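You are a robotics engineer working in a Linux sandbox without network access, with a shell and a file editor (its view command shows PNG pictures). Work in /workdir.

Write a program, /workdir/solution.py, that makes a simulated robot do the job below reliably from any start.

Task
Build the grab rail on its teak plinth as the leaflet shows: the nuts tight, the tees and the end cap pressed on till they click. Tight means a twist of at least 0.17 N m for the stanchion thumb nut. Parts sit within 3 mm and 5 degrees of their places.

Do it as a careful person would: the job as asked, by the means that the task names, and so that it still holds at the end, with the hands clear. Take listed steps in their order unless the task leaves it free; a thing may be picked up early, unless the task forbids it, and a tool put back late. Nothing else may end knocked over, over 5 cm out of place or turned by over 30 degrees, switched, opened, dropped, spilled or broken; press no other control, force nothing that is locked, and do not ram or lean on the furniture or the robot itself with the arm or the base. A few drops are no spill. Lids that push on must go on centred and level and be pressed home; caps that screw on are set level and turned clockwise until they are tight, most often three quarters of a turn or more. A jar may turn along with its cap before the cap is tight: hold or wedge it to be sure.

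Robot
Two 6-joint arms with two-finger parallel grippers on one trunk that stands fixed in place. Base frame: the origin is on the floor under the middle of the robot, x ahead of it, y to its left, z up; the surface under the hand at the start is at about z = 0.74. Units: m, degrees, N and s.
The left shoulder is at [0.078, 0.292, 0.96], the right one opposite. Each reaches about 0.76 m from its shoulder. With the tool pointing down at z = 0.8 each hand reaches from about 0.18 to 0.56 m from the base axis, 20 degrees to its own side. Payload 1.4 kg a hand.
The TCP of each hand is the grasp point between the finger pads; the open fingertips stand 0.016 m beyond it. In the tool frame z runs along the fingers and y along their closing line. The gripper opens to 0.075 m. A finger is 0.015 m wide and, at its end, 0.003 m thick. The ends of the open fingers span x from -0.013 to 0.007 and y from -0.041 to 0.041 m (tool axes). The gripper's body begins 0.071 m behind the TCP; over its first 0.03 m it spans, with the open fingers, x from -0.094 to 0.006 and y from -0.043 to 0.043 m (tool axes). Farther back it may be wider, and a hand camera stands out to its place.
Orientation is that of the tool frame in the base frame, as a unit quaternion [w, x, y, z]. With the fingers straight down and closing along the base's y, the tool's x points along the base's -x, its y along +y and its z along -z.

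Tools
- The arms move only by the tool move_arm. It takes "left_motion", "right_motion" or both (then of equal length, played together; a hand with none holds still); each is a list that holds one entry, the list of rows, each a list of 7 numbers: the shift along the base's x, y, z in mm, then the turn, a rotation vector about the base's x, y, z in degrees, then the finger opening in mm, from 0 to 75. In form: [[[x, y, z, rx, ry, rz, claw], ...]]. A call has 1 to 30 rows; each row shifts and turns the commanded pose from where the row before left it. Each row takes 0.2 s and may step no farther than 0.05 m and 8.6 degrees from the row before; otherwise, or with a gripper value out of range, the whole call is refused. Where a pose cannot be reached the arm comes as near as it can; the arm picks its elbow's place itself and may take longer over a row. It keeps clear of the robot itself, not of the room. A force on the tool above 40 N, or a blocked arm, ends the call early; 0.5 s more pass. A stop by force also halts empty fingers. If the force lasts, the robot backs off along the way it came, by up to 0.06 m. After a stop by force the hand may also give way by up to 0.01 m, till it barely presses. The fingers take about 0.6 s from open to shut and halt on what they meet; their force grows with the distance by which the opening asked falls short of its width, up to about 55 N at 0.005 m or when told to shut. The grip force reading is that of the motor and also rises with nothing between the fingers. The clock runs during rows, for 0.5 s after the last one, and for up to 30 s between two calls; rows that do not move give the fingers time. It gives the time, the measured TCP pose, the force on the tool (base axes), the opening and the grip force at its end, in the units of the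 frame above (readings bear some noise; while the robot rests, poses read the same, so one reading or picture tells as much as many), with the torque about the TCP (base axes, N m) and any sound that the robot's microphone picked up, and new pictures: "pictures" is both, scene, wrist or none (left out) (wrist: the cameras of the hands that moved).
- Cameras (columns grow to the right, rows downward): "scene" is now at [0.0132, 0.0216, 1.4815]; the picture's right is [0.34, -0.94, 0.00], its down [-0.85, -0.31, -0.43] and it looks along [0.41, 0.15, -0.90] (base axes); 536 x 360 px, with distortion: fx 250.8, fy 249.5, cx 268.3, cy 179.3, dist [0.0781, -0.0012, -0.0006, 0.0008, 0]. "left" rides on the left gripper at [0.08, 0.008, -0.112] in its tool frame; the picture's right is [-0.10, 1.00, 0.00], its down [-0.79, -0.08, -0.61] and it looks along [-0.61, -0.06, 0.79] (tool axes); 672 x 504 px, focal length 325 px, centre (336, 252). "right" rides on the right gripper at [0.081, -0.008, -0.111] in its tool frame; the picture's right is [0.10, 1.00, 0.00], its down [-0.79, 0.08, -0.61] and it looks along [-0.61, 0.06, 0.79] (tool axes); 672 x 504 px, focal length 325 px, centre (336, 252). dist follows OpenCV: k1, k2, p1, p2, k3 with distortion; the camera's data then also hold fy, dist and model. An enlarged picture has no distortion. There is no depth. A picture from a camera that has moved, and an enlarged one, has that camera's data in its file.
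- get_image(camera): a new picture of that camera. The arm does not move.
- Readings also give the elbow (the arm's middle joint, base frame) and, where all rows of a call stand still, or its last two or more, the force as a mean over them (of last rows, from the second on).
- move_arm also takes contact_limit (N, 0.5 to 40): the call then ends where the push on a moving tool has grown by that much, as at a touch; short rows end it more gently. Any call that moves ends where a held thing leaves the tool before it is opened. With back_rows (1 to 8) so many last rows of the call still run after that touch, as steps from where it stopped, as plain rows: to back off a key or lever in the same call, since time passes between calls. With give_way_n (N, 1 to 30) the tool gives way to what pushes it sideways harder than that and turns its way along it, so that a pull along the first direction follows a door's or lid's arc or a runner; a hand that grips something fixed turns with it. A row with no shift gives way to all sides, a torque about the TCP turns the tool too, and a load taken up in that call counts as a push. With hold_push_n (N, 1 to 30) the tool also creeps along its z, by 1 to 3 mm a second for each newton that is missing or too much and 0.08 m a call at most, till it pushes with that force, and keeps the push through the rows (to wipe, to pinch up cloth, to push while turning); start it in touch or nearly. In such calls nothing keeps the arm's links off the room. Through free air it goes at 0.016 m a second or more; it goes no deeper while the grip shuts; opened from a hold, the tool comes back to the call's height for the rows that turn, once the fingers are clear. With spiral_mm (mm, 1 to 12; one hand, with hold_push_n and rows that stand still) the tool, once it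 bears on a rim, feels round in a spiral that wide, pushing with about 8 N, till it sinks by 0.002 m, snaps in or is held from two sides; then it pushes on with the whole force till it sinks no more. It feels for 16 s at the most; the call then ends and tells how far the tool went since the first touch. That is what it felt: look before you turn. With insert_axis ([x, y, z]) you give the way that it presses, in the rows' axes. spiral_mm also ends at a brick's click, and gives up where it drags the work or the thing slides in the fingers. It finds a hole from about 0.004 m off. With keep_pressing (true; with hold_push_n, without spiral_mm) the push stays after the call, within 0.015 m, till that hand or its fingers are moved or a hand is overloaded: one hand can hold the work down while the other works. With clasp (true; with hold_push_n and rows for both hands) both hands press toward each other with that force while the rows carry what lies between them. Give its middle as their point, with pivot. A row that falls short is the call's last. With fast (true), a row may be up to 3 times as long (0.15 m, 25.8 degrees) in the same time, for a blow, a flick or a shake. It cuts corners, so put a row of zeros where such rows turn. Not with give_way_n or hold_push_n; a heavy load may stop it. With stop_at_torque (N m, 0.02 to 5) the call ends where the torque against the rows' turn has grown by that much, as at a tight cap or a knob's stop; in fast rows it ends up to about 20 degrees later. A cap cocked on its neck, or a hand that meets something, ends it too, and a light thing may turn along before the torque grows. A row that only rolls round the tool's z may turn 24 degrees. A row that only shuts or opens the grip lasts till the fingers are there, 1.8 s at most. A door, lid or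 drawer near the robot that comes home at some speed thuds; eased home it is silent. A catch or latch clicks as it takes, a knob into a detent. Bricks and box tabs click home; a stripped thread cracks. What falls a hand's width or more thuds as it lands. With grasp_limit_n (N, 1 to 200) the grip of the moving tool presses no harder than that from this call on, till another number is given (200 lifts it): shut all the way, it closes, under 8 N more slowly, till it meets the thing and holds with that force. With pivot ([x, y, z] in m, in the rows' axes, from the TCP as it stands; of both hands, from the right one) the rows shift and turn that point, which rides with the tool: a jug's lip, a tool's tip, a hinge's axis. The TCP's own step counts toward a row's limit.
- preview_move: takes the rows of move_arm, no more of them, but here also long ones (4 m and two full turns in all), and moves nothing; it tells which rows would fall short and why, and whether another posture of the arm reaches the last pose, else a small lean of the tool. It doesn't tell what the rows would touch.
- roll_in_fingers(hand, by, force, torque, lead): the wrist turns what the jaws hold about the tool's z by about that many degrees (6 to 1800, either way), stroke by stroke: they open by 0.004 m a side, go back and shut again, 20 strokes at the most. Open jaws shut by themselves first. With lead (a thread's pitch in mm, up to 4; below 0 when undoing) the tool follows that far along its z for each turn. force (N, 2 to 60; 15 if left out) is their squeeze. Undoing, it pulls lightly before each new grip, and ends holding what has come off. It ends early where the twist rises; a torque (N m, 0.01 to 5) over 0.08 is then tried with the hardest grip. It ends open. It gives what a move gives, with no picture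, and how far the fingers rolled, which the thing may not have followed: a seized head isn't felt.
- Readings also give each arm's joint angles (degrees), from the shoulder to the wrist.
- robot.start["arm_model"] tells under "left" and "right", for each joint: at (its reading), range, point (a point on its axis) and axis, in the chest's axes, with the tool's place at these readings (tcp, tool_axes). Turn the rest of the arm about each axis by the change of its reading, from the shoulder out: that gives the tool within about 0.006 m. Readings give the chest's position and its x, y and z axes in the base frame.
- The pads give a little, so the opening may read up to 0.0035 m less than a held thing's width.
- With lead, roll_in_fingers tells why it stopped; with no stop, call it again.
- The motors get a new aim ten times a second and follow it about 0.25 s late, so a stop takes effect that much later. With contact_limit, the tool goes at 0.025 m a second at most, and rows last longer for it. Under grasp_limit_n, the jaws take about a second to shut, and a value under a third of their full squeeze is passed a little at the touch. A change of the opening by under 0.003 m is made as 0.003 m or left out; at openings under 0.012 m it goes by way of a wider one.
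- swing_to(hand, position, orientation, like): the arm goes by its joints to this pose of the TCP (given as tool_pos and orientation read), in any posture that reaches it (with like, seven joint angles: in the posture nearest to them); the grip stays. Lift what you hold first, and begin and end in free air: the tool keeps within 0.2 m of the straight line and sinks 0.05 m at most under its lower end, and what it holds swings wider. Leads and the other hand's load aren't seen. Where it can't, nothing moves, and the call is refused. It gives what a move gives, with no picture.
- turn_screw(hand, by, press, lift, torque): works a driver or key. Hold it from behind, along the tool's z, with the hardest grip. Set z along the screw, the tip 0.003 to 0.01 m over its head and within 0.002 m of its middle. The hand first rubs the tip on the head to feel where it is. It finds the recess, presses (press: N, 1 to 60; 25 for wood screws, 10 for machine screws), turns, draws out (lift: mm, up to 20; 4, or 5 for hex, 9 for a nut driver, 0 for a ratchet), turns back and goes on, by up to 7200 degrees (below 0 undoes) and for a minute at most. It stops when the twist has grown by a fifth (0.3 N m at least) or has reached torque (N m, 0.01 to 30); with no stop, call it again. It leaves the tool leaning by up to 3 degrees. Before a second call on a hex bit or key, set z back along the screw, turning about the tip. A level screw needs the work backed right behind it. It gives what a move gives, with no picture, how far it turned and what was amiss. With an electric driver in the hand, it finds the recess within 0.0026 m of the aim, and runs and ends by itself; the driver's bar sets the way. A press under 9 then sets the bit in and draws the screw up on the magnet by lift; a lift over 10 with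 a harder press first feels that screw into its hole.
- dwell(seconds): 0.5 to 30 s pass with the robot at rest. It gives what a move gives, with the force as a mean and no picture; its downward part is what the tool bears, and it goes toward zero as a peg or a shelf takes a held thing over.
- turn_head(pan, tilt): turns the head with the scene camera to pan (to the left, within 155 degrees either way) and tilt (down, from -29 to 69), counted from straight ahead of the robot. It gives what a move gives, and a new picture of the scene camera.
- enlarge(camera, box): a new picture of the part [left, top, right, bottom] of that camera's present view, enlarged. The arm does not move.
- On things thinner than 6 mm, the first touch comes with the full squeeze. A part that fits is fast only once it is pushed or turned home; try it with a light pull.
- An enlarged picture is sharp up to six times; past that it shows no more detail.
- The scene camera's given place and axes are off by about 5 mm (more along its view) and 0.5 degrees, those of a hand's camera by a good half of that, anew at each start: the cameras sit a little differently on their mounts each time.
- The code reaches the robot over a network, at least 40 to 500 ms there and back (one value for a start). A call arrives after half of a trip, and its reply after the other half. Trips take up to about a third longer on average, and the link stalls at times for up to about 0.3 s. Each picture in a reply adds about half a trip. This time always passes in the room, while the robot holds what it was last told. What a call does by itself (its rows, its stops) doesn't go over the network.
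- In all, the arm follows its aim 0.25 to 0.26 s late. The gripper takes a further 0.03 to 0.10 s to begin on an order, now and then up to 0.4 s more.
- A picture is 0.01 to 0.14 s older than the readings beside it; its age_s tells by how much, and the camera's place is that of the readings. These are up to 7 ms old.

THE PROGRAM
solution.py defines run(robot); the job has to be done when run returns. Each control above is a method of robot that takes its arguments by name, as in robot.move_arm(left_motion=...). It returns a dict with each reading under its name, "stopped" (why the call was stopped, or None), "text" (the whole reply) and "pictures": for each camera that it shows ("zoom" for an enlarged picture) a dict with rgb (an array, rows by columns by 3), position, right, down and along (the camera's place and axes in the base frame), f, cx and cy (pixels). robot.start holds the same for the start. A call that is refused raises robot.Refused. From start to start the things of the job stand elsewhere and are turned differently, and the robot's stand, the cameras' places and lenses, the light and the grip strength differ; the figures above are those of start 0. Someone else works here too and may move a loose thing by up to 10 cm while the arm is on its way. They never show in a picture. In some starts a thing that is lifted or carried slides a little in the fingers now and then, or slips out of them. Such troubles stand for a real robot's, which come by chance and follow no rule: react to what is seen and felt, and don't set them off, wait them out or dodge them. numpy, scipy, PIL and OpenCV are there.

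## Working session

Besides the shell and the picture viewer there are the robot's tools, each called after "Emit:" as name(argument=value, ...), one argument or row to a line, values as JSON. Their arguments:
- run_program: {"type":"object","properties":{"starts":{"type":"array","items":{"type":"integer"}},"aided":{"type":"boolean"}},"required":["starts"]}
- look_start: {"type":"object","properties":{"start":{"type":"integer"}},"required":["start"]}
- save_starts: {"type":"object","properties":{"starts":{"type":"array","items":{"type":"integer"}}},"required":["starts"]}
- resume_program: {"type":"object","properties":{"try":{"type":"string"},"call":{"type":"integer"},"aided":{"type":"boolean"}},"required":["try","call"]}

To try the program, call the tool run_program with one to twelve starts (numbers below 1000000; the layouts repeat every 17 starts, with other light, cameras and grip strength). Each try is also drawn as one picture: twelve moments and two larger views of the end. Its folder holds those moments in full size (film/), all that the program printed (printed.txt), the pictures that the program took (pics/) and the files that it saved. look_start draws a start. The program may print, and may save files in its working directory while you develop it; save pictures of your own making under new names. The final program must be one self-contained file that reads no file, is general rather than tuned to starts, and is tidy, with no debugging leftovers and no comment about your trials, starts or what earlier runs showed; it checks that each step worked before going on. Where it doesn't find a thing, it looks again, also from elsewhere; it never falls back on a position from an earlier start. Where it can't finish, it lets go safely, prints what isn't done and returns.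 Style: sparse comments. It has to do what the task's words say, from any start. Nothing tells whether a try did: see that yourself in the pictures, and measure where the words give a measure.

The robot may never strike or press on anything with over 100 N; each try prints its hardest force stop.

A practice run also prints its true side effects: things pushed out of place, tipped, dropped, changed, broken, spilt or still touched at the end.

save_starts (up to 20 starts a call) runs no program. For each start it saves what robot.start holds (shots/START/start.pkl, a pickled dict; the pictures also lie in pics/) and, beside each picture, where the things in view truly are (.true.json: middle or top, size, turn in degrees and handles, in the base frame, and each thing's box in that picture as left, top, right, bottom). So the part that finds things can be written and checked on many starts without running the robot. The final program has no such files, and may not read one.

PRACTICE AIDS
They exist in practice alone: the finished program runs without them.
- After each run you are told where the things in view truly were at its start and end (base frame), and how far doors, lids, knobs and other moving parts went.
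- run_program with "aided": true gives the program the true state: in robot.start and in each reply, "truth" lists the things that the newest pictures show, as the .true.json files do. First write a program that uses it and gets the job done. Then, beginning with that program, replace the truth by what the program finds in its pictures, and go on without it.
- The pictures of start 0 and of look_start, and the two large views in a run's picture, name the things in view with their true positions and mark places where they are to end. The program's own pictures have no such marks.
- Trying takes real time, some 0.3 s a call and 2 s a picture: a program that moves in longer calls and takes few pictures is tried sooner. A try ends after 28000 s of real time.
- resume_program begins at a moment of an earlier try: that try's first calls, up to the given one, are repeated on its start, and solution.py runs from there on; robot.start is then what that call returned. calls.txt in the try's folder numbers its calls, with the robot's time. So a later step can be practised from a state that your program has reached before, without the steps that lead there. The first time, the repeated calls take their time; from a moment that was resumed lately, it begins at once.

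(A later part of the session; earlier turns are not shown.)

View /workdir/runs/087_start514/film.png

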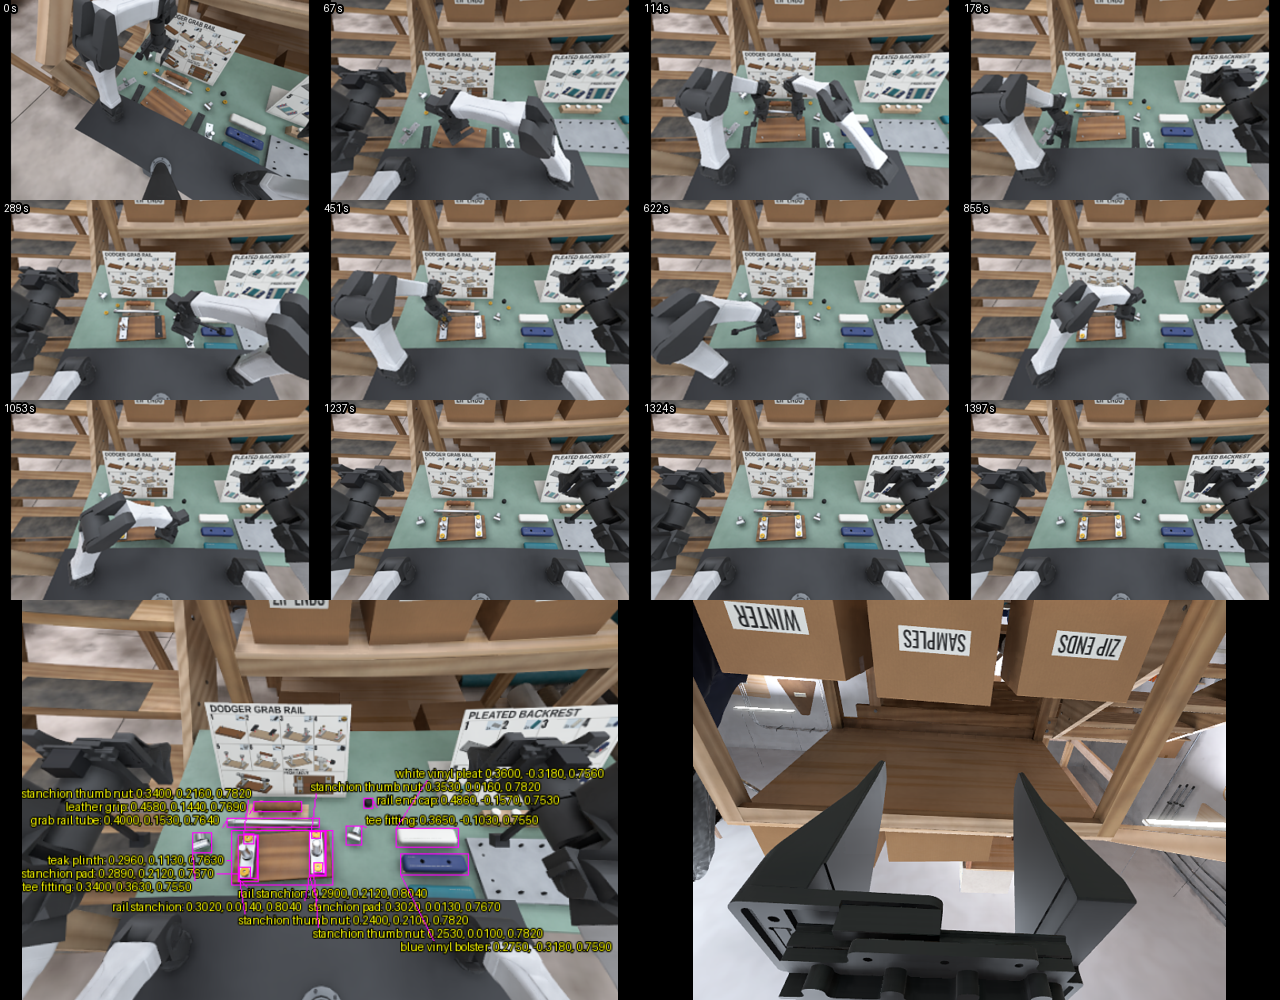

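```bash
cd /workdir && cmp solution.py bak/solution_087.py && echo same && wc -l solution.py && ls runs | tail -5 && grep -n "open(\|pickle\|imwrite\|np.load\|np.save\|truth" solution.py | head
```

```text
same
2644 solution.py
087_start516
087_start517
087_start518
087_start520
087_start521
```

```bash
cd /workdir && ls runs/087_start514 && sed -n 605,662p runs/087_start514/calls.txt | cut -c1-260 && tail -15 runs/087_start514/printed.txt | cut -c1-250
```

```text
calls.txt
film
film.png
pics
printed.txt
solution.py
605 1179.7 s get_image
606 1180.0 s enlarge
607 1192.2 s move_arm
608 1193.7 s move_arm
609 1193.8 s enlarge
610 1200.0 s move_arm
611 1200.1 s enlarge
612 1203.3 s move_arm
613 1203.5 s enlarge
614 1205.9 s move_arm
615 1208.2 s move_arm
616 1209.8 s move_arm
617 1210.8 s move_arm
618 1213.8 s move_arm
619 1216.2 s move_arm
620 1217.9 s move_arm
621 1219.1 s move_arm
622 1220.6 s move_arm
623 1227.8 s move_arm
624 1228.7 s swing_to
625 1229.7 s move_arm
626 1231.2 s move_arm
627 1232.1 s swing_to
628 1233.1 s move_arm
629 1235.8 s move_arm
630 1236.9 s turn_head
631 1237.2 s enlarge
632 1237.4 s enlarge
633 1237.6 s enlarge
634 1237.8 s enlarge
635 1238.0 s enlarge
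636 1238.3 s enlarge
637 1249.6 s move_arm
638 1249.7 s get_image
639 1250.1 s enlarge
640 1257.8 s move_arm
641 1258.7 s swing_to
642 1259.9 s move_arm
643 1261.4 s move_arm
644 1262.5 s move_arm
645 1265.1 s move_arm
646 1266.3 s turn_head
647 1266.5 s enlarge
648 1266.7 s enlarge
649 1266.9 s enlarge
650 1267.2 s enlarge
651 1267.4 s enlarge
652 1267.7 s enlarge
653 1278.8 s move_arm
654 1279.0 s get_image
655 1279.3 s enlarge
656 1286.9 s move_arm
657 1287.8 s swing_to
658 1288.9 s move_arm
659 1290.3 s move_arm
660 1291.2 s move_arm
661 1293.9 s move_arm
662 1295.0 s turn_head
Trying again, for the left arm did not get there.
Trying again, for the left arm did not get there.
Trying again, for the left arm did not get there.
Trying again, for the left arm did not get there.
Trying again, for the left arm did not get there.
Stopped at the left tee: the left arm did not get there. Not done: the left tee, the right tee, the grip and the tube, the end cap, centring the grip
```

```bash
cd /workdir && wc -l src/* && cat src/d_arm.py
```

```text
    86 src/a_math.py
   128 src/b_shapes.py
   206 src/c_vision.py
   270 src/d_arm.py
   255 src/e_world.py
   292 src/f_sight.py
   239 src/f_survey.py
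   335 src/g_hands.py
   285 src/h_work.py
   181 src/j_job.py
   354 src/k_rail.py
    44 src/m_run.py
  2675 total


# ---------------------------------------------------------------- arms

JOINTS = [0, 1, 3, 4, 5, 6]
UPRIGHT = np.array([0, 0, 90, 90, 90, 0]) * DEG
SMALL = 40 * MM
# An elbow that is bent less than EASY degrees is unsteady; it is used down to STRETCHED only at need.
EASY, STRETCHED = 34, 17
STIFFNESS = np.array([80, 80, 80, 20, 15, 15])
DEAD_BAND = np.array([0.24, 0.6, 0.42, 0.37, 0.44, 0.34]) * DEG
# Calibration of an arm: joint offsets, joint play, sag under load, camera mount, arm base.
CALIBRATION = np.r_[[0] * 6, np.array([0.2, 0.1, 0.1, 0.1, 0.12, 0.14]) * DEG, np.array([0.03, 0.03, 0.4]) * DEG, [0] * 12]
CALIBRATION_SPREAD = np.r_[[2 * DEG] * 6, [0.08 * DEG] * 6, np.array([0.06, 0.06, 0.3]) * DEG,
                           2 * MM, 2 * MM, 3.5 * MM, [0.3 * DEG] * 3, [1.5 * MM] * 3, [0.2 * DEG] * 3]


def from_quaternion(w, x, y, z):
    return Rotation.from_quat([x, y, z, w]).as_matrix()


class Arm:
    """Kinematics of one arm. Joint angles are those that the motors read; poses are true ones."""

    def __init__(self, name, start):
        model, chest = start['arm_model'][name], np.array(start['chest position'])
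        self.name = name
        self.limits = np.radians(model['range'])[JOINTS].T
        self.set_zero(np.radians(model['at'])[JOINTS], np.array(model['axis'])[JOINTS], np.array(model['point'])[JOINTS] + chest,
                      pose(model['tcp'] + chest, Rotation.from_matrix(np.array(model['tool_axes']).T).as_matrix()))
        self.lens = View(start['pictures'][name])
        self.mount = inv(self.home) @ self.lens.pose
        self.q = self.zero
        home, axes, points = self.chain(UPRIGHT)
        self.set_zero(UPRIGHT, axes, points, home)
        self.calibration = CALIBRATION.copy()
        self.hold()
        self.motion, self.sides, self.lag, self.run_ups = np.zeros(6), np.ones(6), np.zeros(6), 0
        self.claw, self.width = 75.0, start[name + '_width'] / MM
        self.force, self.torque = np.zeros(3), np.zeros(3)
        self.load, self.busy, self.way_out = None, False, EZ
        self.weight, self.weight_at, self.drift = 0.0, np.zeros(3), np.zeros(6)

    def hold(self):
        """Takes the present pose for the commanded one, which is about right after a stop."""
        self.aim, self.command, self.in_step = self.q.copy(), self.chain(self.q)[0], False

    def set_zero(self, zero, axes, points, home):
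        self.zero, self.axes, self.points, self.home = zero, axes / np.linalg.norm(axes, axis=1)[:, None], points, home
        self.screws = np.zeros((6, 4, 4))
        for screw, axis, point in zip(self.screws, self.axes, points):
            screw[:3, :3], screw[:3, 3] = np.cross(np.eye(3), axis), np.cross(point, axis)
        self.wrist = np.r_[points[5, :2], points[4, 2]]

    def chain(self, q):
        """Tool pose, joint axes and joint points of an ideal arm."""
        angle = (q - self.zero)[..., None, None]
        steps = np.eye(4) + np.sin(angle) * self.screws + (1 - np.cos(angle)) * (self.screws @ self.screws)
        for i in range(1, 6):
            steps[..., i, :, :] = steps[..., i - 1, :, :] @ steps[..., i, :, :]
        axes = (steps[..., :3, :3] @ self.axes[..., None])[..., 0]
        points = (steps[..., :3, :3] @ self.points[..., None])[..., 0] + steps[..., :3, 3]
        return steps[..., 5, :, :] @ self.home, axes, points

    def jacobian(self, q, point):
        _, axes, points = self.chain(q)
        return np.vstack([np.cross(axes, point - points).T, axes.T])

    def bend(self, q, motion, calibration):
        """True minus read joint angles."""
        T, axes, points = self.chain(q + calibration[:6])
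        masses = [(1.3, (points[..., 1, :] + points[..., 2, :]) / 2), (1.0, (points[..., 2, :] + points[..., 3, :]) / 2),
                  (0.45, points[..., 4, :]), (0.4, points[..., 5, :]), (0.6, points[..., 5, :] + 0.04 * T[..., :3, 2])]
        torque = np.zeros(q.shape)
        for last, (mass, centre) in enumerate(masses, 2):
            arm = centre[..., None, :] - points
            torque[..., :last] += 9.8 * mass * (axes[..., 1] * arm[..., 0] - axes[..., 0] * arm[..., 1])[..., :last]
        sag = np.r_[0, calibration[12:15], calibration[14], 0]
        return calibration[:6] + calibration[6:12] * np.clip(torque / 0.12 - motion, -1, 1) + sag * torque

    def true_chain(self, q, motion=0.0, calibration=None):
        calibration = self.calibration if calibration is None else calibration
        T, _, points = self.chain(q + self.bend(q, motion, calibration))
        base = shift(*self.points[0]) @ twist(calibration[21:]) @ shift(*-self.points[0])
        return base @ T, apply(base, points)

    def tool(self):
        return self.true_chain(self.q, self.motion)[0]

    def camera_mount(self, calibration=None):
        return self.mount @ twist((self.calibration if calibration is None else calibration)[15:21])

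    def camera(self, calibration=None):
        return self.true_chain(self.q, self.motion, calibration)[0] @ self.camera_mount(calibration)

    def solve(self, T, motion=0.0):
        """Joint angles for tool poses; NaN where the arm is too short."""
        T = shift(*self.points[0]) @ inv(twist(self.calibration[21:])) @ shift(*-self.points[0]) @ T @ inv(self.home)
        wrist = T[..., :3, :3] @ self.wrist + T[..., :3, 3] - self.points[0]
        azimuth = np.arctan2(wrist[..., 1], wrist[..., 0])
        rows = (T[..., 0, :3] + 1j * T[..., 1, :3]) * np.exp(-1j * azimuth)[..., None]
        R = np.stack([rows.real, rows.imag, T[..., 2, :3]], -2)
        pitch, lean = np.arctan2(R[..., 0, 2], R[..., 2, 2]), -np.arcsin(np.clip(R[..., 1, 2], -1, 1))
        roll = np.arctan2(R[..., 1, 0], R[..., 1, 1])
        # In the arm's plane, points are complex numbers: height + i * reach.
        shoulder, elbow, knuckle, end = ((p - self.points[0]) @ (1j, 0, 1) for p in (*self.points[1:4], self.wrist))
        span = wrist[..., 2] + 1j * np.hypot(wrist[..., 0], wrist[..., 1]) - (end - knuckle) * np.exp(1j * pitch) - shoulder
        upper, fore = elbow - shoulder, knuckle - elbow
        cosine = (abs(span) ** 2 - abs(upper) ** 2 - abs(fore) ** 2) / (2 * abs(upper) * abs(fore))
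        fold = np.arccos(np.where(abs(cosine) < 1, cosine, np.nan)) - np.angle(fore / upper)
        lift = np.angle(span * np.conj(upper + fore * np.exp(1j * fold)))
        q = UPRIGHT + np.stack([azimuth * self.axes[0, 2], lift, fold, wrap(pitch - lift - fold, 2 * math.pi),
                                lean * self.axes[4, 0], roll * self.axes[5, 2]], -1)
        return q - self.bend(q - self.calibration[:6], motion, self.calibration)

    def room(self, q, stretched=STRETCHED):
        """Degrees left to the nearest joint limit or to a stretched elbow."""
        low = np.r_[self.limits[0, :2], stretched * DEG, self.limits[0, 3:]]
        return np.nan_to_num(np.minimum(q - low, self.limits[1] - q).min(-1) / DEG, nan=-99)

    def read(self, reply):
        q = np.radians(reply[self.name + '_joint angles'])[JOINTS]
        T = self.chain(q)[0]
        weight = np.repeat([1 / (0.1 * MM), 1 / (0.04 * DEG)], 3)
        J = self.jacobian(q, T[:3, 3]) * weight[:, None]
        error = gap(T, pose(reply[self.name + '_tool_pos'], from_quaternion(*reply[self.name + '_orientation']))) * weight
        self.follow(q + np.linalg.solve(J.T @ J + np.eye(6) / (0.03 * DEG) ** 2, J.T @ error))
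        self.width = reply[self.name + '_width'] / MM
        self.force, self.torque = np.array(reply[self.name + '_ft_force']), np.array(reply[self.name + '_ft_torque'])

    def follow(self, q):
        """Keeps track of the side of its play on which each joint lies."""
        self.motion = np.clip(self.motion + (q - self.q) / np.maximum(self.calibration[6:12], 0.05 * DEG), -1, 1)
        self.q = q

    def middle(self):
        """The angles that give the present pose with each joint in the middle of its play."""
        return self.q + self.bend(self.q, self.motion, self.calibration) - self.bend(self.q, 0.0, self.calibration)

    def lead(self, path):
        """Aims that make the joints follow a path, in spite of friction and play."""
        side, last, sides = np.zeros(6), self.middle(), []
        for q in path:
            side = np.where(np.abs(q - last) > 0.04 * DEG, np.sign(q - last), side)
            last = np.where(np.abs(q - last) > 0.04 * DEG, q, last)
            sides.append(side)
        sides = np.array(sides)
        return np.where(sides == 0, self.q + np.clip(self.aim - self.q, -DEAD_BAND, DEAD_BAND), self.aims(path, sides))

    def aims(self, q, sides):
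        aims = q + self.bend(q, 0.0, self.calibration) - self.bend(q, sides, self.calibration) + sides * DEAD_BAND
        if self.load:
            T, axes, points = self.chain(q)
            lever = (T @ np.r_[self.weight_at, 1])[..., None, :3] - points
            aims += self.weight * np.cross(axes, lever)[..., 2] / STIFFNESS
        return aims

    def steps(self, waypoints, length, angle):
        """Joint waypoints cut into steps of at most this many mm and degrees."""
        path = []
        for a, b in zip(waypoints[:-1], waypoints[1:]):
            T = self.chain(np.linspace(a, b, 9))[0]
            moves = np.array([gap(A, B) for A, B in zip(T[:-1], T[1:])])
            count = max(8 * np.linalg.norm(moves[:, :3], axis=1).max() / (length * MM),
                        8 * np.linalg.norm(moves[:, 3:], axis=1).max() / (angle * DEG), np.abs(b - a).max() / (1.6 * angle * DEG))
            path += list(np.linspace(a, b, math.ceil(count + 1e-6) + 1)[1:])


class Body:
    """The calls to the robot, with both arms' readings and commanded poses kept up to date."""

    def __init__(self, robot):
        self.robot = robot
        self.arms = self.left, self.right = Arm('left', robot.start), Arm('right', robot.start)
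        self.heard = ''
        self.heed(robot.start)

    def other(self, arm):
        return self.right if arm is self.left else self.left

    def heed(self, reply):
        for arm in self.arms:
            arm.read(reply)
        self.heard += ' '.join(line for line in reply['text'].splitlines() if line.startswith(('sound', 'heard')))
        return reply

    def rows(self, arm, aims):
        """Rows in whole tenths of a mm, as the robot takes them, and the commanded pose that they end at."""
        command, rows = arm.command, []
        for T, opening in zip(arm.chain(aims[:, :6])[0], aims[:, 6]):
            step = gap(command, T) / UNITS
            rows.append([*step[:3].round(1), *step[3:].round(2), opening])
            command = moved(command, rows[-1][:6] * UNITS)
        return np.array(rows), command

    def fit_rows(self, aims, stride):
        """Gives the arms' rows an opening, makes them equal in number, and splits those that are too long."""
        count = max(map(len, aims.values()))
        aims = {arm: np.vstack([rows] + [rows[-1]] * (count - len(rows))) for arm, rows in aims.items()}
        aims = {arm: rows if rows.shape[1] > 6 else np.c_[rows, [arm.claw] * count] for arm, rows in aims.items()}
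        rows = np.array([self.rows(arm, rows)[0] for arm, rows in aims.items()]) / stride
        size = np.maximum(np.linalg.norm(rows[..., :3], axis=-1) / 48, np.linalg.norm(rows[..., 3:6], axis=-1) / 8.3).max(0)
        at = np.concatenate([k + np.linspace(0, 1, int(n) + 2)[1:] for k, n in enumerate(size)])
        return {arm: np.array([np.interp(at, np.arange(count + 1), column) for column in np.vstack([[*arm.aim, rows[0, 6]], rows]).T]).T
                for arm, rows in aims.items()}, len(at)

    def play(self, aims, **options):
        """Sends each arm's rows of aims (six angles, perhaps an opening); raises Stopped if the robot ends the call early."""
        aims, count = self.fit_rows(aims, 3 if options.get('fast') else 1)
        for first in range(0, count, 30):
            part = {arm: rows[first:first + 30] for arm, rows in aims.items()}
            sent = {arm: self.rows(arm, rows) for arm, rows in part.items()}
            reply = self.robot.move_arm(**{arm.name + '_motion': [rows.tolist()] for arm, (rows, _) in sent.items()}, **options)
            for arm, rows in part.items():
                arm.claw = rows[-1, 6]
                if not reply['stopped']:
                    for aim in rows[:-1, :6] if np.abs(rows[:, :6] - arm.q).max() > 3 * DEG else []:
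                        arm.follow(aim)
                    arm.aim, arm.command = rows[-1, :6], sent[arm][1]
            self.heed(reply)
            if reply['stopped']:
                self.stop(reply['stopped'])
            for arm, rows in part.items():
                if f'{arm.name} hand out of reach' in reply['text']:
                    self.regain_step(arm)
                    if np.abs(arm.q - rows[-1, :6]).max() > 8 * DEG:
                        raise Stopped(f'the {arm.name} arm did not get there')

    def stop(self, why):
        """A stop changes the commanded poses of both arms."""
        for arm in self.arms:
            arm.hold()
        raise Stopped(why)

    def regain_step(self, arm):
        """Makes the commanded pose known again."""
        arm.hold()
        x, y, z, w = Rotation.from_matrix(arm.command[:3, :3]).as_quat()
        with contextlib.suppress(self.robot.Refused):
            self.heed(self.robot.swing_to(hand=arm.name, position=arm.command[:3, 3].tolist(), orientation=[w, x, y, z]))
            arm.in_step = True

    def follow(self, arm, waypoints, length=42, angle=7, rest=0):
        path = arm.steps([arm.middle(), *waypoints], length, angle)
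        aims = arm.lead(path)
        self.play({arm: np.vstack([aims] + [aims[-1]] * rest)})

    def look_at(self, arm, thing, margin=14 * MM):
        """A picture of a thing by a hand's camera; of a small thing, an enlarged one."""
        middle = apply(arm.tool() @ thing.grip if thing is arm.load else thing.pose, thing.shape.middle)
        return self.look(arm, middle, 0.85 * thing.shape.radius + margin) if thing.shape.radius < SMALL else self.look(arm)

    def look(self, arm, point=None, radius=0.0):
        """A picture of a hand's camera, or an enlarged one of all within a radius of a point."""
        if arm.q[2] < EASY * DEG and self.heed(self.robot.dwell(seconds=1.5))['stopped']:
            self.stop('the stretched arm was overloaded')
        if point is None:
            view = View(self.robot.get_image(camera=arm.name)['pictures'][arm.name])
        else:
            size, point = arm.lens.size, apply(inv(arm.camera()), point)
            half = size * np.clip(arm.lens.f * radius / point[2] / size[1], 1 / 8, 1 / 2)
            centre = np.clip(arm.lens.project(point), half, size - half)
            view = View(self.robot.enlarge(camera=arm.name, box=[*map(int, centre - half), *map(int, centre + half)])['pictures']['zoom'])
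        T = view.pose @ inv(arm.mount)
        now = arm.chain(arm.q)[0]
        J = arm.jacobian(arm.q, now[:3, 3])
        arm.follow(arm.q + np.linalg.solve(J.T @ J + 1e-4 * np.eye(6), J.T @ gap(now, T)))
        view.pose = arm.camera()
        return view
```

```bash
cd /workdir && cat src/e_world.py
```

```text
# ---------------------------------------------------------------- the things and the room

class Kind:
    """A sort of thing: the ways it can lie, and where fingers may pinch it.

    rests: (pose on a level top, period of its turn there), the handiest last; tumbles: the same, as after a fall.
    pinches: (point, axis, width, place between the fingers); the fingers close along that axis or, on a round thing, across it."""

    def __init__(self, name, shape, rests, pinches=(), round_=False, tumbles=(), squeeze=200, bias=0.15, weight=0.0):
        self.name, self.shape, self.usual, self.rests, self.pinches = name, shape, rests, [*tumbles, *rests], pinches
        self.round, self.squeeze, self.bias, self.weight = round_, squeeze, bias, weight


def lying(height, axis, degrees):
    return shift(z=height * MM) @ turn(axis, degrees)


FLAT = np.eye(4)
KINDS = {kind.name: kind for kind in [
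    Kind('plinth', PLINTH, [(FLAT, 180)]),
    Kind('rest', REST, [(FLAT, 180)]),
    Kind('leaflet', LEAFLET, [(FLAT, 180)]),
    Kind('pad', PAD, [(FLAT, 180)], [((x, 0, 4), EY, 42, (0, 13)) for x in (0, -14, 14, -28, 28)]),
    Kind('stanchion', STANCHION, [(FLAT, 180)], [((0, 0, h), EZ, 22, (-2, 2)) for h in (48, 36, 25)], True, [(lying(19.3, EX, 97.5), 360)], bias=2),
    Kind('nut', NUT, [(FLAT, 0)], [((0, 0, h), EZ, 24.6, (0, z)) for h, z in ((9, 8.5), (9, 11.5), (11, 13))], True,
         [(lying(14, EY, 180), 0), (lying(12.45, EY, 90), 360)], bias=1.5),
    Kind('tee', TEE, [(lying(15, EY, 90), 360), (lying(35, EY, 0), 180)], [((0, 0, 0), EY, 40, (-3, 3)), ((0, 0, -10), EZ, 50, (-3, 3))], False,
         [(lying(20, EX, 90), 360)]),
    Kind('cap', CAP, [(FLAT, 0)], [((0, 0, 9), EZ, 29, (-1, 10))], True, [(lying(25.3, EY, 180), 0), (lying(14.5, EY, 90), 360)], 40),
    Kind('grip', GRIP, [(lying(16, EY, 0), 180)], [((0, y, 0), EY, 32, (-2, 5)) for y in (-25, -12, -36, 0, 12, 25, 36)], True, squeeze=20),
    Kind('tube', TUBE, [(lying(12.5, EX, 0.7), 360)], [((0, y, 0), EY, 22, (-2, 7)) for y in (-112, -100, -124, -88, -136, -76, -64)], True,
         bias=0.5, weight=3.7),
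]}


class Thing:
    """A thing on the table, in a hand (grip: its pose in the tool frame) or on the plinth (seat: its pose there)."""

    def __init__(self, name, T):
        self.name, self.kind, self.shape = name, KINDS[name], KINDS[name].shape
        self.pose, self.origin, self.grip, self.seat, self.share = T, T, None, None, 0.0

    @property
    def middle(self):
        return apply(self.pose, self.shape.middle)


class Grasp:
    """A tool pose in a thing's frame; drawn back by over, the fingertips are clear of the thing."""

    def __init__(self, tool, width, cost, over=0.0):
        self.tool, self.width, self.cost, self.over = tool, width, cost, over
        self.opening = min(75, width + 15)


def pointing(closing, pitch=0.0):
    """Tool orientation with the fingers closing along a level line; pitch leans the hand toward its camera's side."""
    return turn(EZ, heading(closing) - 90) @ turn(EY, 180 - pitch)


def grasps(kind, T):
    """The ways to pinch a thing that lies at T. The fingers close level, or rolled a little about a lying round thing."""
    floor, top = np.sort(apply(T, kind.shape.points)[:, 2])[[0, -1]]
    found = []
    for rank, (point, axis, width, (x, z)) in enumerate(kind.pinches):
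        axis = T[:3, :3] @ axis
        fallen = kind.name == 'stanchion' and axis[2] < 0.8
        if kind.name == 'stanchion' and rank and not fallen:
            break
        if kind.round and abs(axis[2]) > 0.996:
            lines = [(rot(EZ * a * DEG) @ EY, 0) for a in range(0, 360, 10)]
        elif kind.round:
            lines = [(side * np.cross(axis, EZ), roll) for side in SIDES for roll in range(-30, 31, 10)]
        else:
            lines = [(side * axis, 0) for side in SIDES if abs(axis[2]) < 0.3]
        for (line, roll), pitch in itertools.product(lines, (*range(-40, 41, 5), 44, 47, 50, 52, 54, 55.5)):
            tool = shift(*apply(T, np.multiply(point, MM))) @ turn(axis, roll) @ pointing(line, pitch) @ shift(-x * MM, 0, -z * MM)
            tool[2, 3] += max(0, floor + 1.0 * MM - apply(tool, FINGERTIPS)[:, 2].min())
            if fallen and STANCHION.solids[0].distance(apply(inv(T) @ tool, FINGERS[0].skin)).min() < 5 * MM:
                continue
            over = (top + 7 * MM - apply(tool, FINGERTIPS)[:, 2].min()) / -tool[2, 2]
            # With its camera behind it, a hand can push the tube farther.
            ahead = kind.name == 'tube' and tool[:3, 0] @ axis < 0
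            found.append(Grasp(inv(T) @ tool, width, (pitch / 25) ** 2 + (roll / 15) ** 2 + kind.bias * rank + 8 * ahead, over))
    return found


def hand_parts(arm, claw):
    """The shapes of a hand and their poses in its tool frame."""
    return ([(shape, shift(y=side * claw / 2 * MM)) for shape, side in zip(FINGERS, SIDES)]
            + [(PALM, FLAT), (LENS, arm.mount)])


def link_points(points):
    """The middles of balls that cover an arm, whose forearm begins with a bracket that stands out from the elbow."""
    shoulder, elbow, knuckle = (points[..., k:k + 1, :] for k in (1, 2, 3))
    side = np.cross(elbow - shoulder, knuckle - elbow)
    side /= np.linalg.norm(side, axis=-1, keepdims=True)
    out = np.cross(knuckle - elbow, side)
    bend = elbow + 0.057 * (knuckle - elbow) + 0.231 * out
    return np.concatenate([(shoulder + elbow) / 2, elbow, bend + 0.04 * out + np.array([[-25 * MM], [25 * MM]]) * side,
                           bend + (knuckle - bend) * np.linspace(0.2, 1, 5)[:, None], points[..., 4:6, :]], -2)


class World:
    def __init__(self, arms):
        self.arms, self.things, self.clutter, self.upset = arms, [], [], False
        self.corner = np.array([0.22, 0.34])
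        # How far from where the head sees things the hands find them.
        self.skew = np.zeros(3)

    def all(self, name):
        return [thing for thing in self.things if thing.name == name]

    def one(self, name):
        if not self.all(name):
            raise Missing(f'no {name} is to be seen')
        return self.all(name)[0]

    @property
    def plinth(self):
        return self.one('plinth')

    def mounted(self):
        return [thing for thing in self.things if thing.seat is not None]

    def ways(self, kind):
        """The ways in which a thing may be lying."""
        return kind.rests if self.upset else kind.usual

    def floor(self, point):
        """The height of the plinth or the table under a point."""
        x, y, _ = np.abs(apply(inv(self.plinth.pose), point))
        return TABLE + PLINTH_TOP * MM * (x < 72 * MM and y < 140 * MM)

    def by_plinth(self, thing):
        return PLINTH.solids[0].distance(apply(inv(self.plinth.pose) @ thing.pose, thing.shape.skin)).min() < 6 * MM

    def bears(self, shape, T, play):
        """Whether a shape could lie at a pose: it cuts into nothing, and what it touches lies round its middle."""
        P = apply(T, shape.skin)
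        gaps = np.min([P[:, 2] - TABLE] + [solid.distance(apply(inv(thing.pose), P))
                                           for thing in (self.plinth, *self.mounted()) for solid in thing.shape.solids], 0)
        feet = np.float32(P[gaps < play, :2])
        return abs(gaps.min()) < play and cv2.pointPolygonTest(cv2.convexHull(feet), apply(T, shape.middle)[:2].tolist(), True) > -play

    def settle(self):
        """Moves what is mounted with the plinth, and what is held with its hand."""
        for thing in self.mounted():
            thing.pose = self.plinth.pose @ thing.seat
        for arm in self.arms:
            if arm.load:
                arm.load.pose = arm.tool() @ arm.load.grip

    def fixtures(self):
        return [(ROBOT_PLATE, FLAT, 6 * MM), (ROBOT_MAST, FLAT, 6 * MM), (STAIR, shift(*self.corner, TABLE), 12 * MM)]

    def obstacles(self, arm, skip=(), alone=False, tight=False):
        """Shapes, poses and the room to leave round them."""
        self.settle()
        found = self.fixtures() + [(shape, shift(*self.skew), (1 if tight else 3) * MM) for shape in self.clutter]
        found += [(thing.shape, thing.pose, (3 if tight else 10) * MM * (thing.name == 'leaflet'))
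                  for thing in self.things if thing is not arm.load and thing not in skip]
        for other in self.arms:
            if other is not arm and not alone:
                found += self.arm_shapes(other, other.q, other.claw)
        return found

    def arm_shapes(self, arm, q, claw):
        tool, points = arm.true_chain(q)
        return ([(shape, tool @ T, 6 * MM) for shape, T in hand_parts(arm, claw)]
                + [(BALL, pose(point), 0.0) for point in link_points(points)])

    def clearance(self, arm, q, claw, obstacles, load=None, most=30 * MM):
        """For rows of joint angles, the least distance from the arm and its load (shape, grip) to anything; with no claw, fingers aside."""
        tool, points = arm.true_chain(np.atleast_2d(q))
        parts = (hand_parts(arm, 0)[2:] if claw is None else hand_parts(arm, claw)) + ([load] if load else [])
        skin = np.vstack([apply(T, shape.skin) for shape, T in parts])
        links = link_points(points)
        P = np.concatenate([skin @ tool[:, :3, :3].transpose(0, 2, 1) + tool[:, None, :3, 3], links], 1)
        radius = np.concatenate([np.full(len(shape.skin), 3 * MM if shape in (PALM, LENS) else 0) for shape, _ in parts]
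                                + [np.full(links.shape[1], 48 * MM)])
        least = np.minimum(P[..., 2] - TABLE - radius, most)
        low, high = P.min(1), P.max(1)
        for shape, T, room in obstacles:
            corners = apply(T, box(*zip(shape.low / MM, shape.high / MM)))
            a, b = corners.min(0) - room - most, corners.max(0) + room + most
            rows = np.flatnonzero(np.all((high > a - 48 * MM) & (low < b + 48 * MM), 1))
            row, column = np.nonzero(np.all((P[rows] + radius[:, None] > a) & (P[rows] - radius[:, None] < b), -1))
            if len(row):
                row = rows[row]
                near = apply(inv(T), P[row, column])
                distance = np.min([solid.distance(near) for solid in shape.solids], 0) - room - radius[column]
                least[row, column] = np.minimum(least[row, column], distance)
        # The robot keeps its hands off its own plate by the poses that it reads.
        read, skin = arm.chain(np.atleast_2d(q))[0], np.vstack([apply(arm.mount, LENS.points), PALM.skin[::3]])
        plate = ROBOT_PLATE.solids[0].distance(skin @ read[:, :3, :3].transpose(0, 2, 1) + read[:, None, :3, 3])
        return np.minimum(least.min(1), plate.min(1) - 4 * MM)

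    def from_fixtures(self, arm, q):
        """For rows of joint angles, the distance from the robot's body and the stair; the least where the arm is too short."""
        return np.where(np.isnan(q[:, 2]), -np.inf, self.clearance(arm, np.nan_to_num(q), None, self.fixtures()))

    def route(self, arm, goal, margin=14 * MM):
        """Joint waypoints to the goal that keep clear of everything, as low as that allows."""
        start, obstacles = arm.middle(), self.obstacles(arm)
        load = (arm.load.shape, arm.load.grip) if arm.load else None
        claw = arm.width if arm.load else max(arm.claw, arm.width)
        ends = self.clearance(arm, [start, goal], claw, obstacles, load) - 1.5 * MM

        def raised(q, height, aside=(0, 0)):
            up = arm.solve(shift(*aside, height) @ arm.true_chain(q)[0])
            return np.clip(up if up[2] > min(EASY * DEG, q[2]) else q - np.eye(6)[1] * height / 0.6, arm.limits[0] + 4 * DEG, arm.limits[1] - 4 * DEG)

        def way_out(q, least):
            """The posture a little way off to which the room grows best."""
            others = [raised(q, height, aside) for height in (20 * MM, 60 * MM) for aside in box((0, -35, 35), (0, -35, 35), (0,))[:, :2]]
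            lines = np.linspace(q, np.nan_to_num(others), 7, axis=1)[:, 1:]
            room = self.clearance(arm, lines.reshape(-1, 6), claw, obstacles, load).reshape(-1, 6)
            return others[np.argmax(np.minimum(room - np.minimum(least + np.arange(1, 7) * 2.5 * MM, margin), 0).min(1) + room[:, -1] / 10)]

        def detours():
            yield []
            for height in np.array([25, 50, 75, 105, 140, 190]) * MM:
                level = max(arm.true_chain(q)[0][2, 3] for q in (start, goal))
                rise = [level + height - arm.true_chain(q)[0][2, 3] - 25 * MM for q in (start, goal)]
                yield [raised(q, h) for q, h in zip((start, goal), rise) if h > 5 * MM]
            outs = [way_out(q, least) for q, least in zip((start, goal), ends)]
            yield outs
            for height in np.array([40, 80, 130]) * MM:
                yield [outs[0], *(raised(q, height) for q in outs), outs[1]]
            random = np.random.default_rng(0)
            for trial in range(600):
                up = [raised(q, random.uniform(0, 0.1)) if trial % 3 else q + random.normal(size=6) * 6 * DEG for q in (start, goal)]
                up = outs if trial % 5 < 2 else up
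                via = (up[0] + up[1]) / 2 + (np.array([0, -12, -5, 0, 0, 0]) + random.normal(size=6) * (8 + trial / 15)) * DEG
                # With the hand leant far to a side, the wrist is near a dead point.
                via[4] = np.clip(via[4], 45 * DEG, 135 * DEG)
                vias = [via] if trial % 2 else [np.r_[via[:5], q[5]] for q in up]
                yield [q for q in (up[0], *vias, up[1]) if arm.room(q) > 2]

        for detour in detours():
            waypoints = [start, *detour, goal]
            if np.isnan(waypoints).any():
                continue
            path = np.vstack([start, arm.steps(waypoints, 14, 4)])
            run = np.r_[0, np.cumsum(np.linalg.norm(np.diff(arm.chain(path)[0][:, :3, 3], axis=0), axis=1))]
            need = np.minimum(margin, np.minimum(ends[0] + 0.2 * run, ends[1] + 0.2 * (run[-1] - run)))
            if all((self.clearance(arm, path[k::4], claw, obstacles, load) >= need[k::4]).all() for k in (2, 0, 1, 3) if len(path) > k):
                return waypoints[1:]
        if margin > 6 * MM:
            return self.route(arm, goal, 5 * MM)
        raise Failed(f'no clear way for the {arm.name} arm')
```

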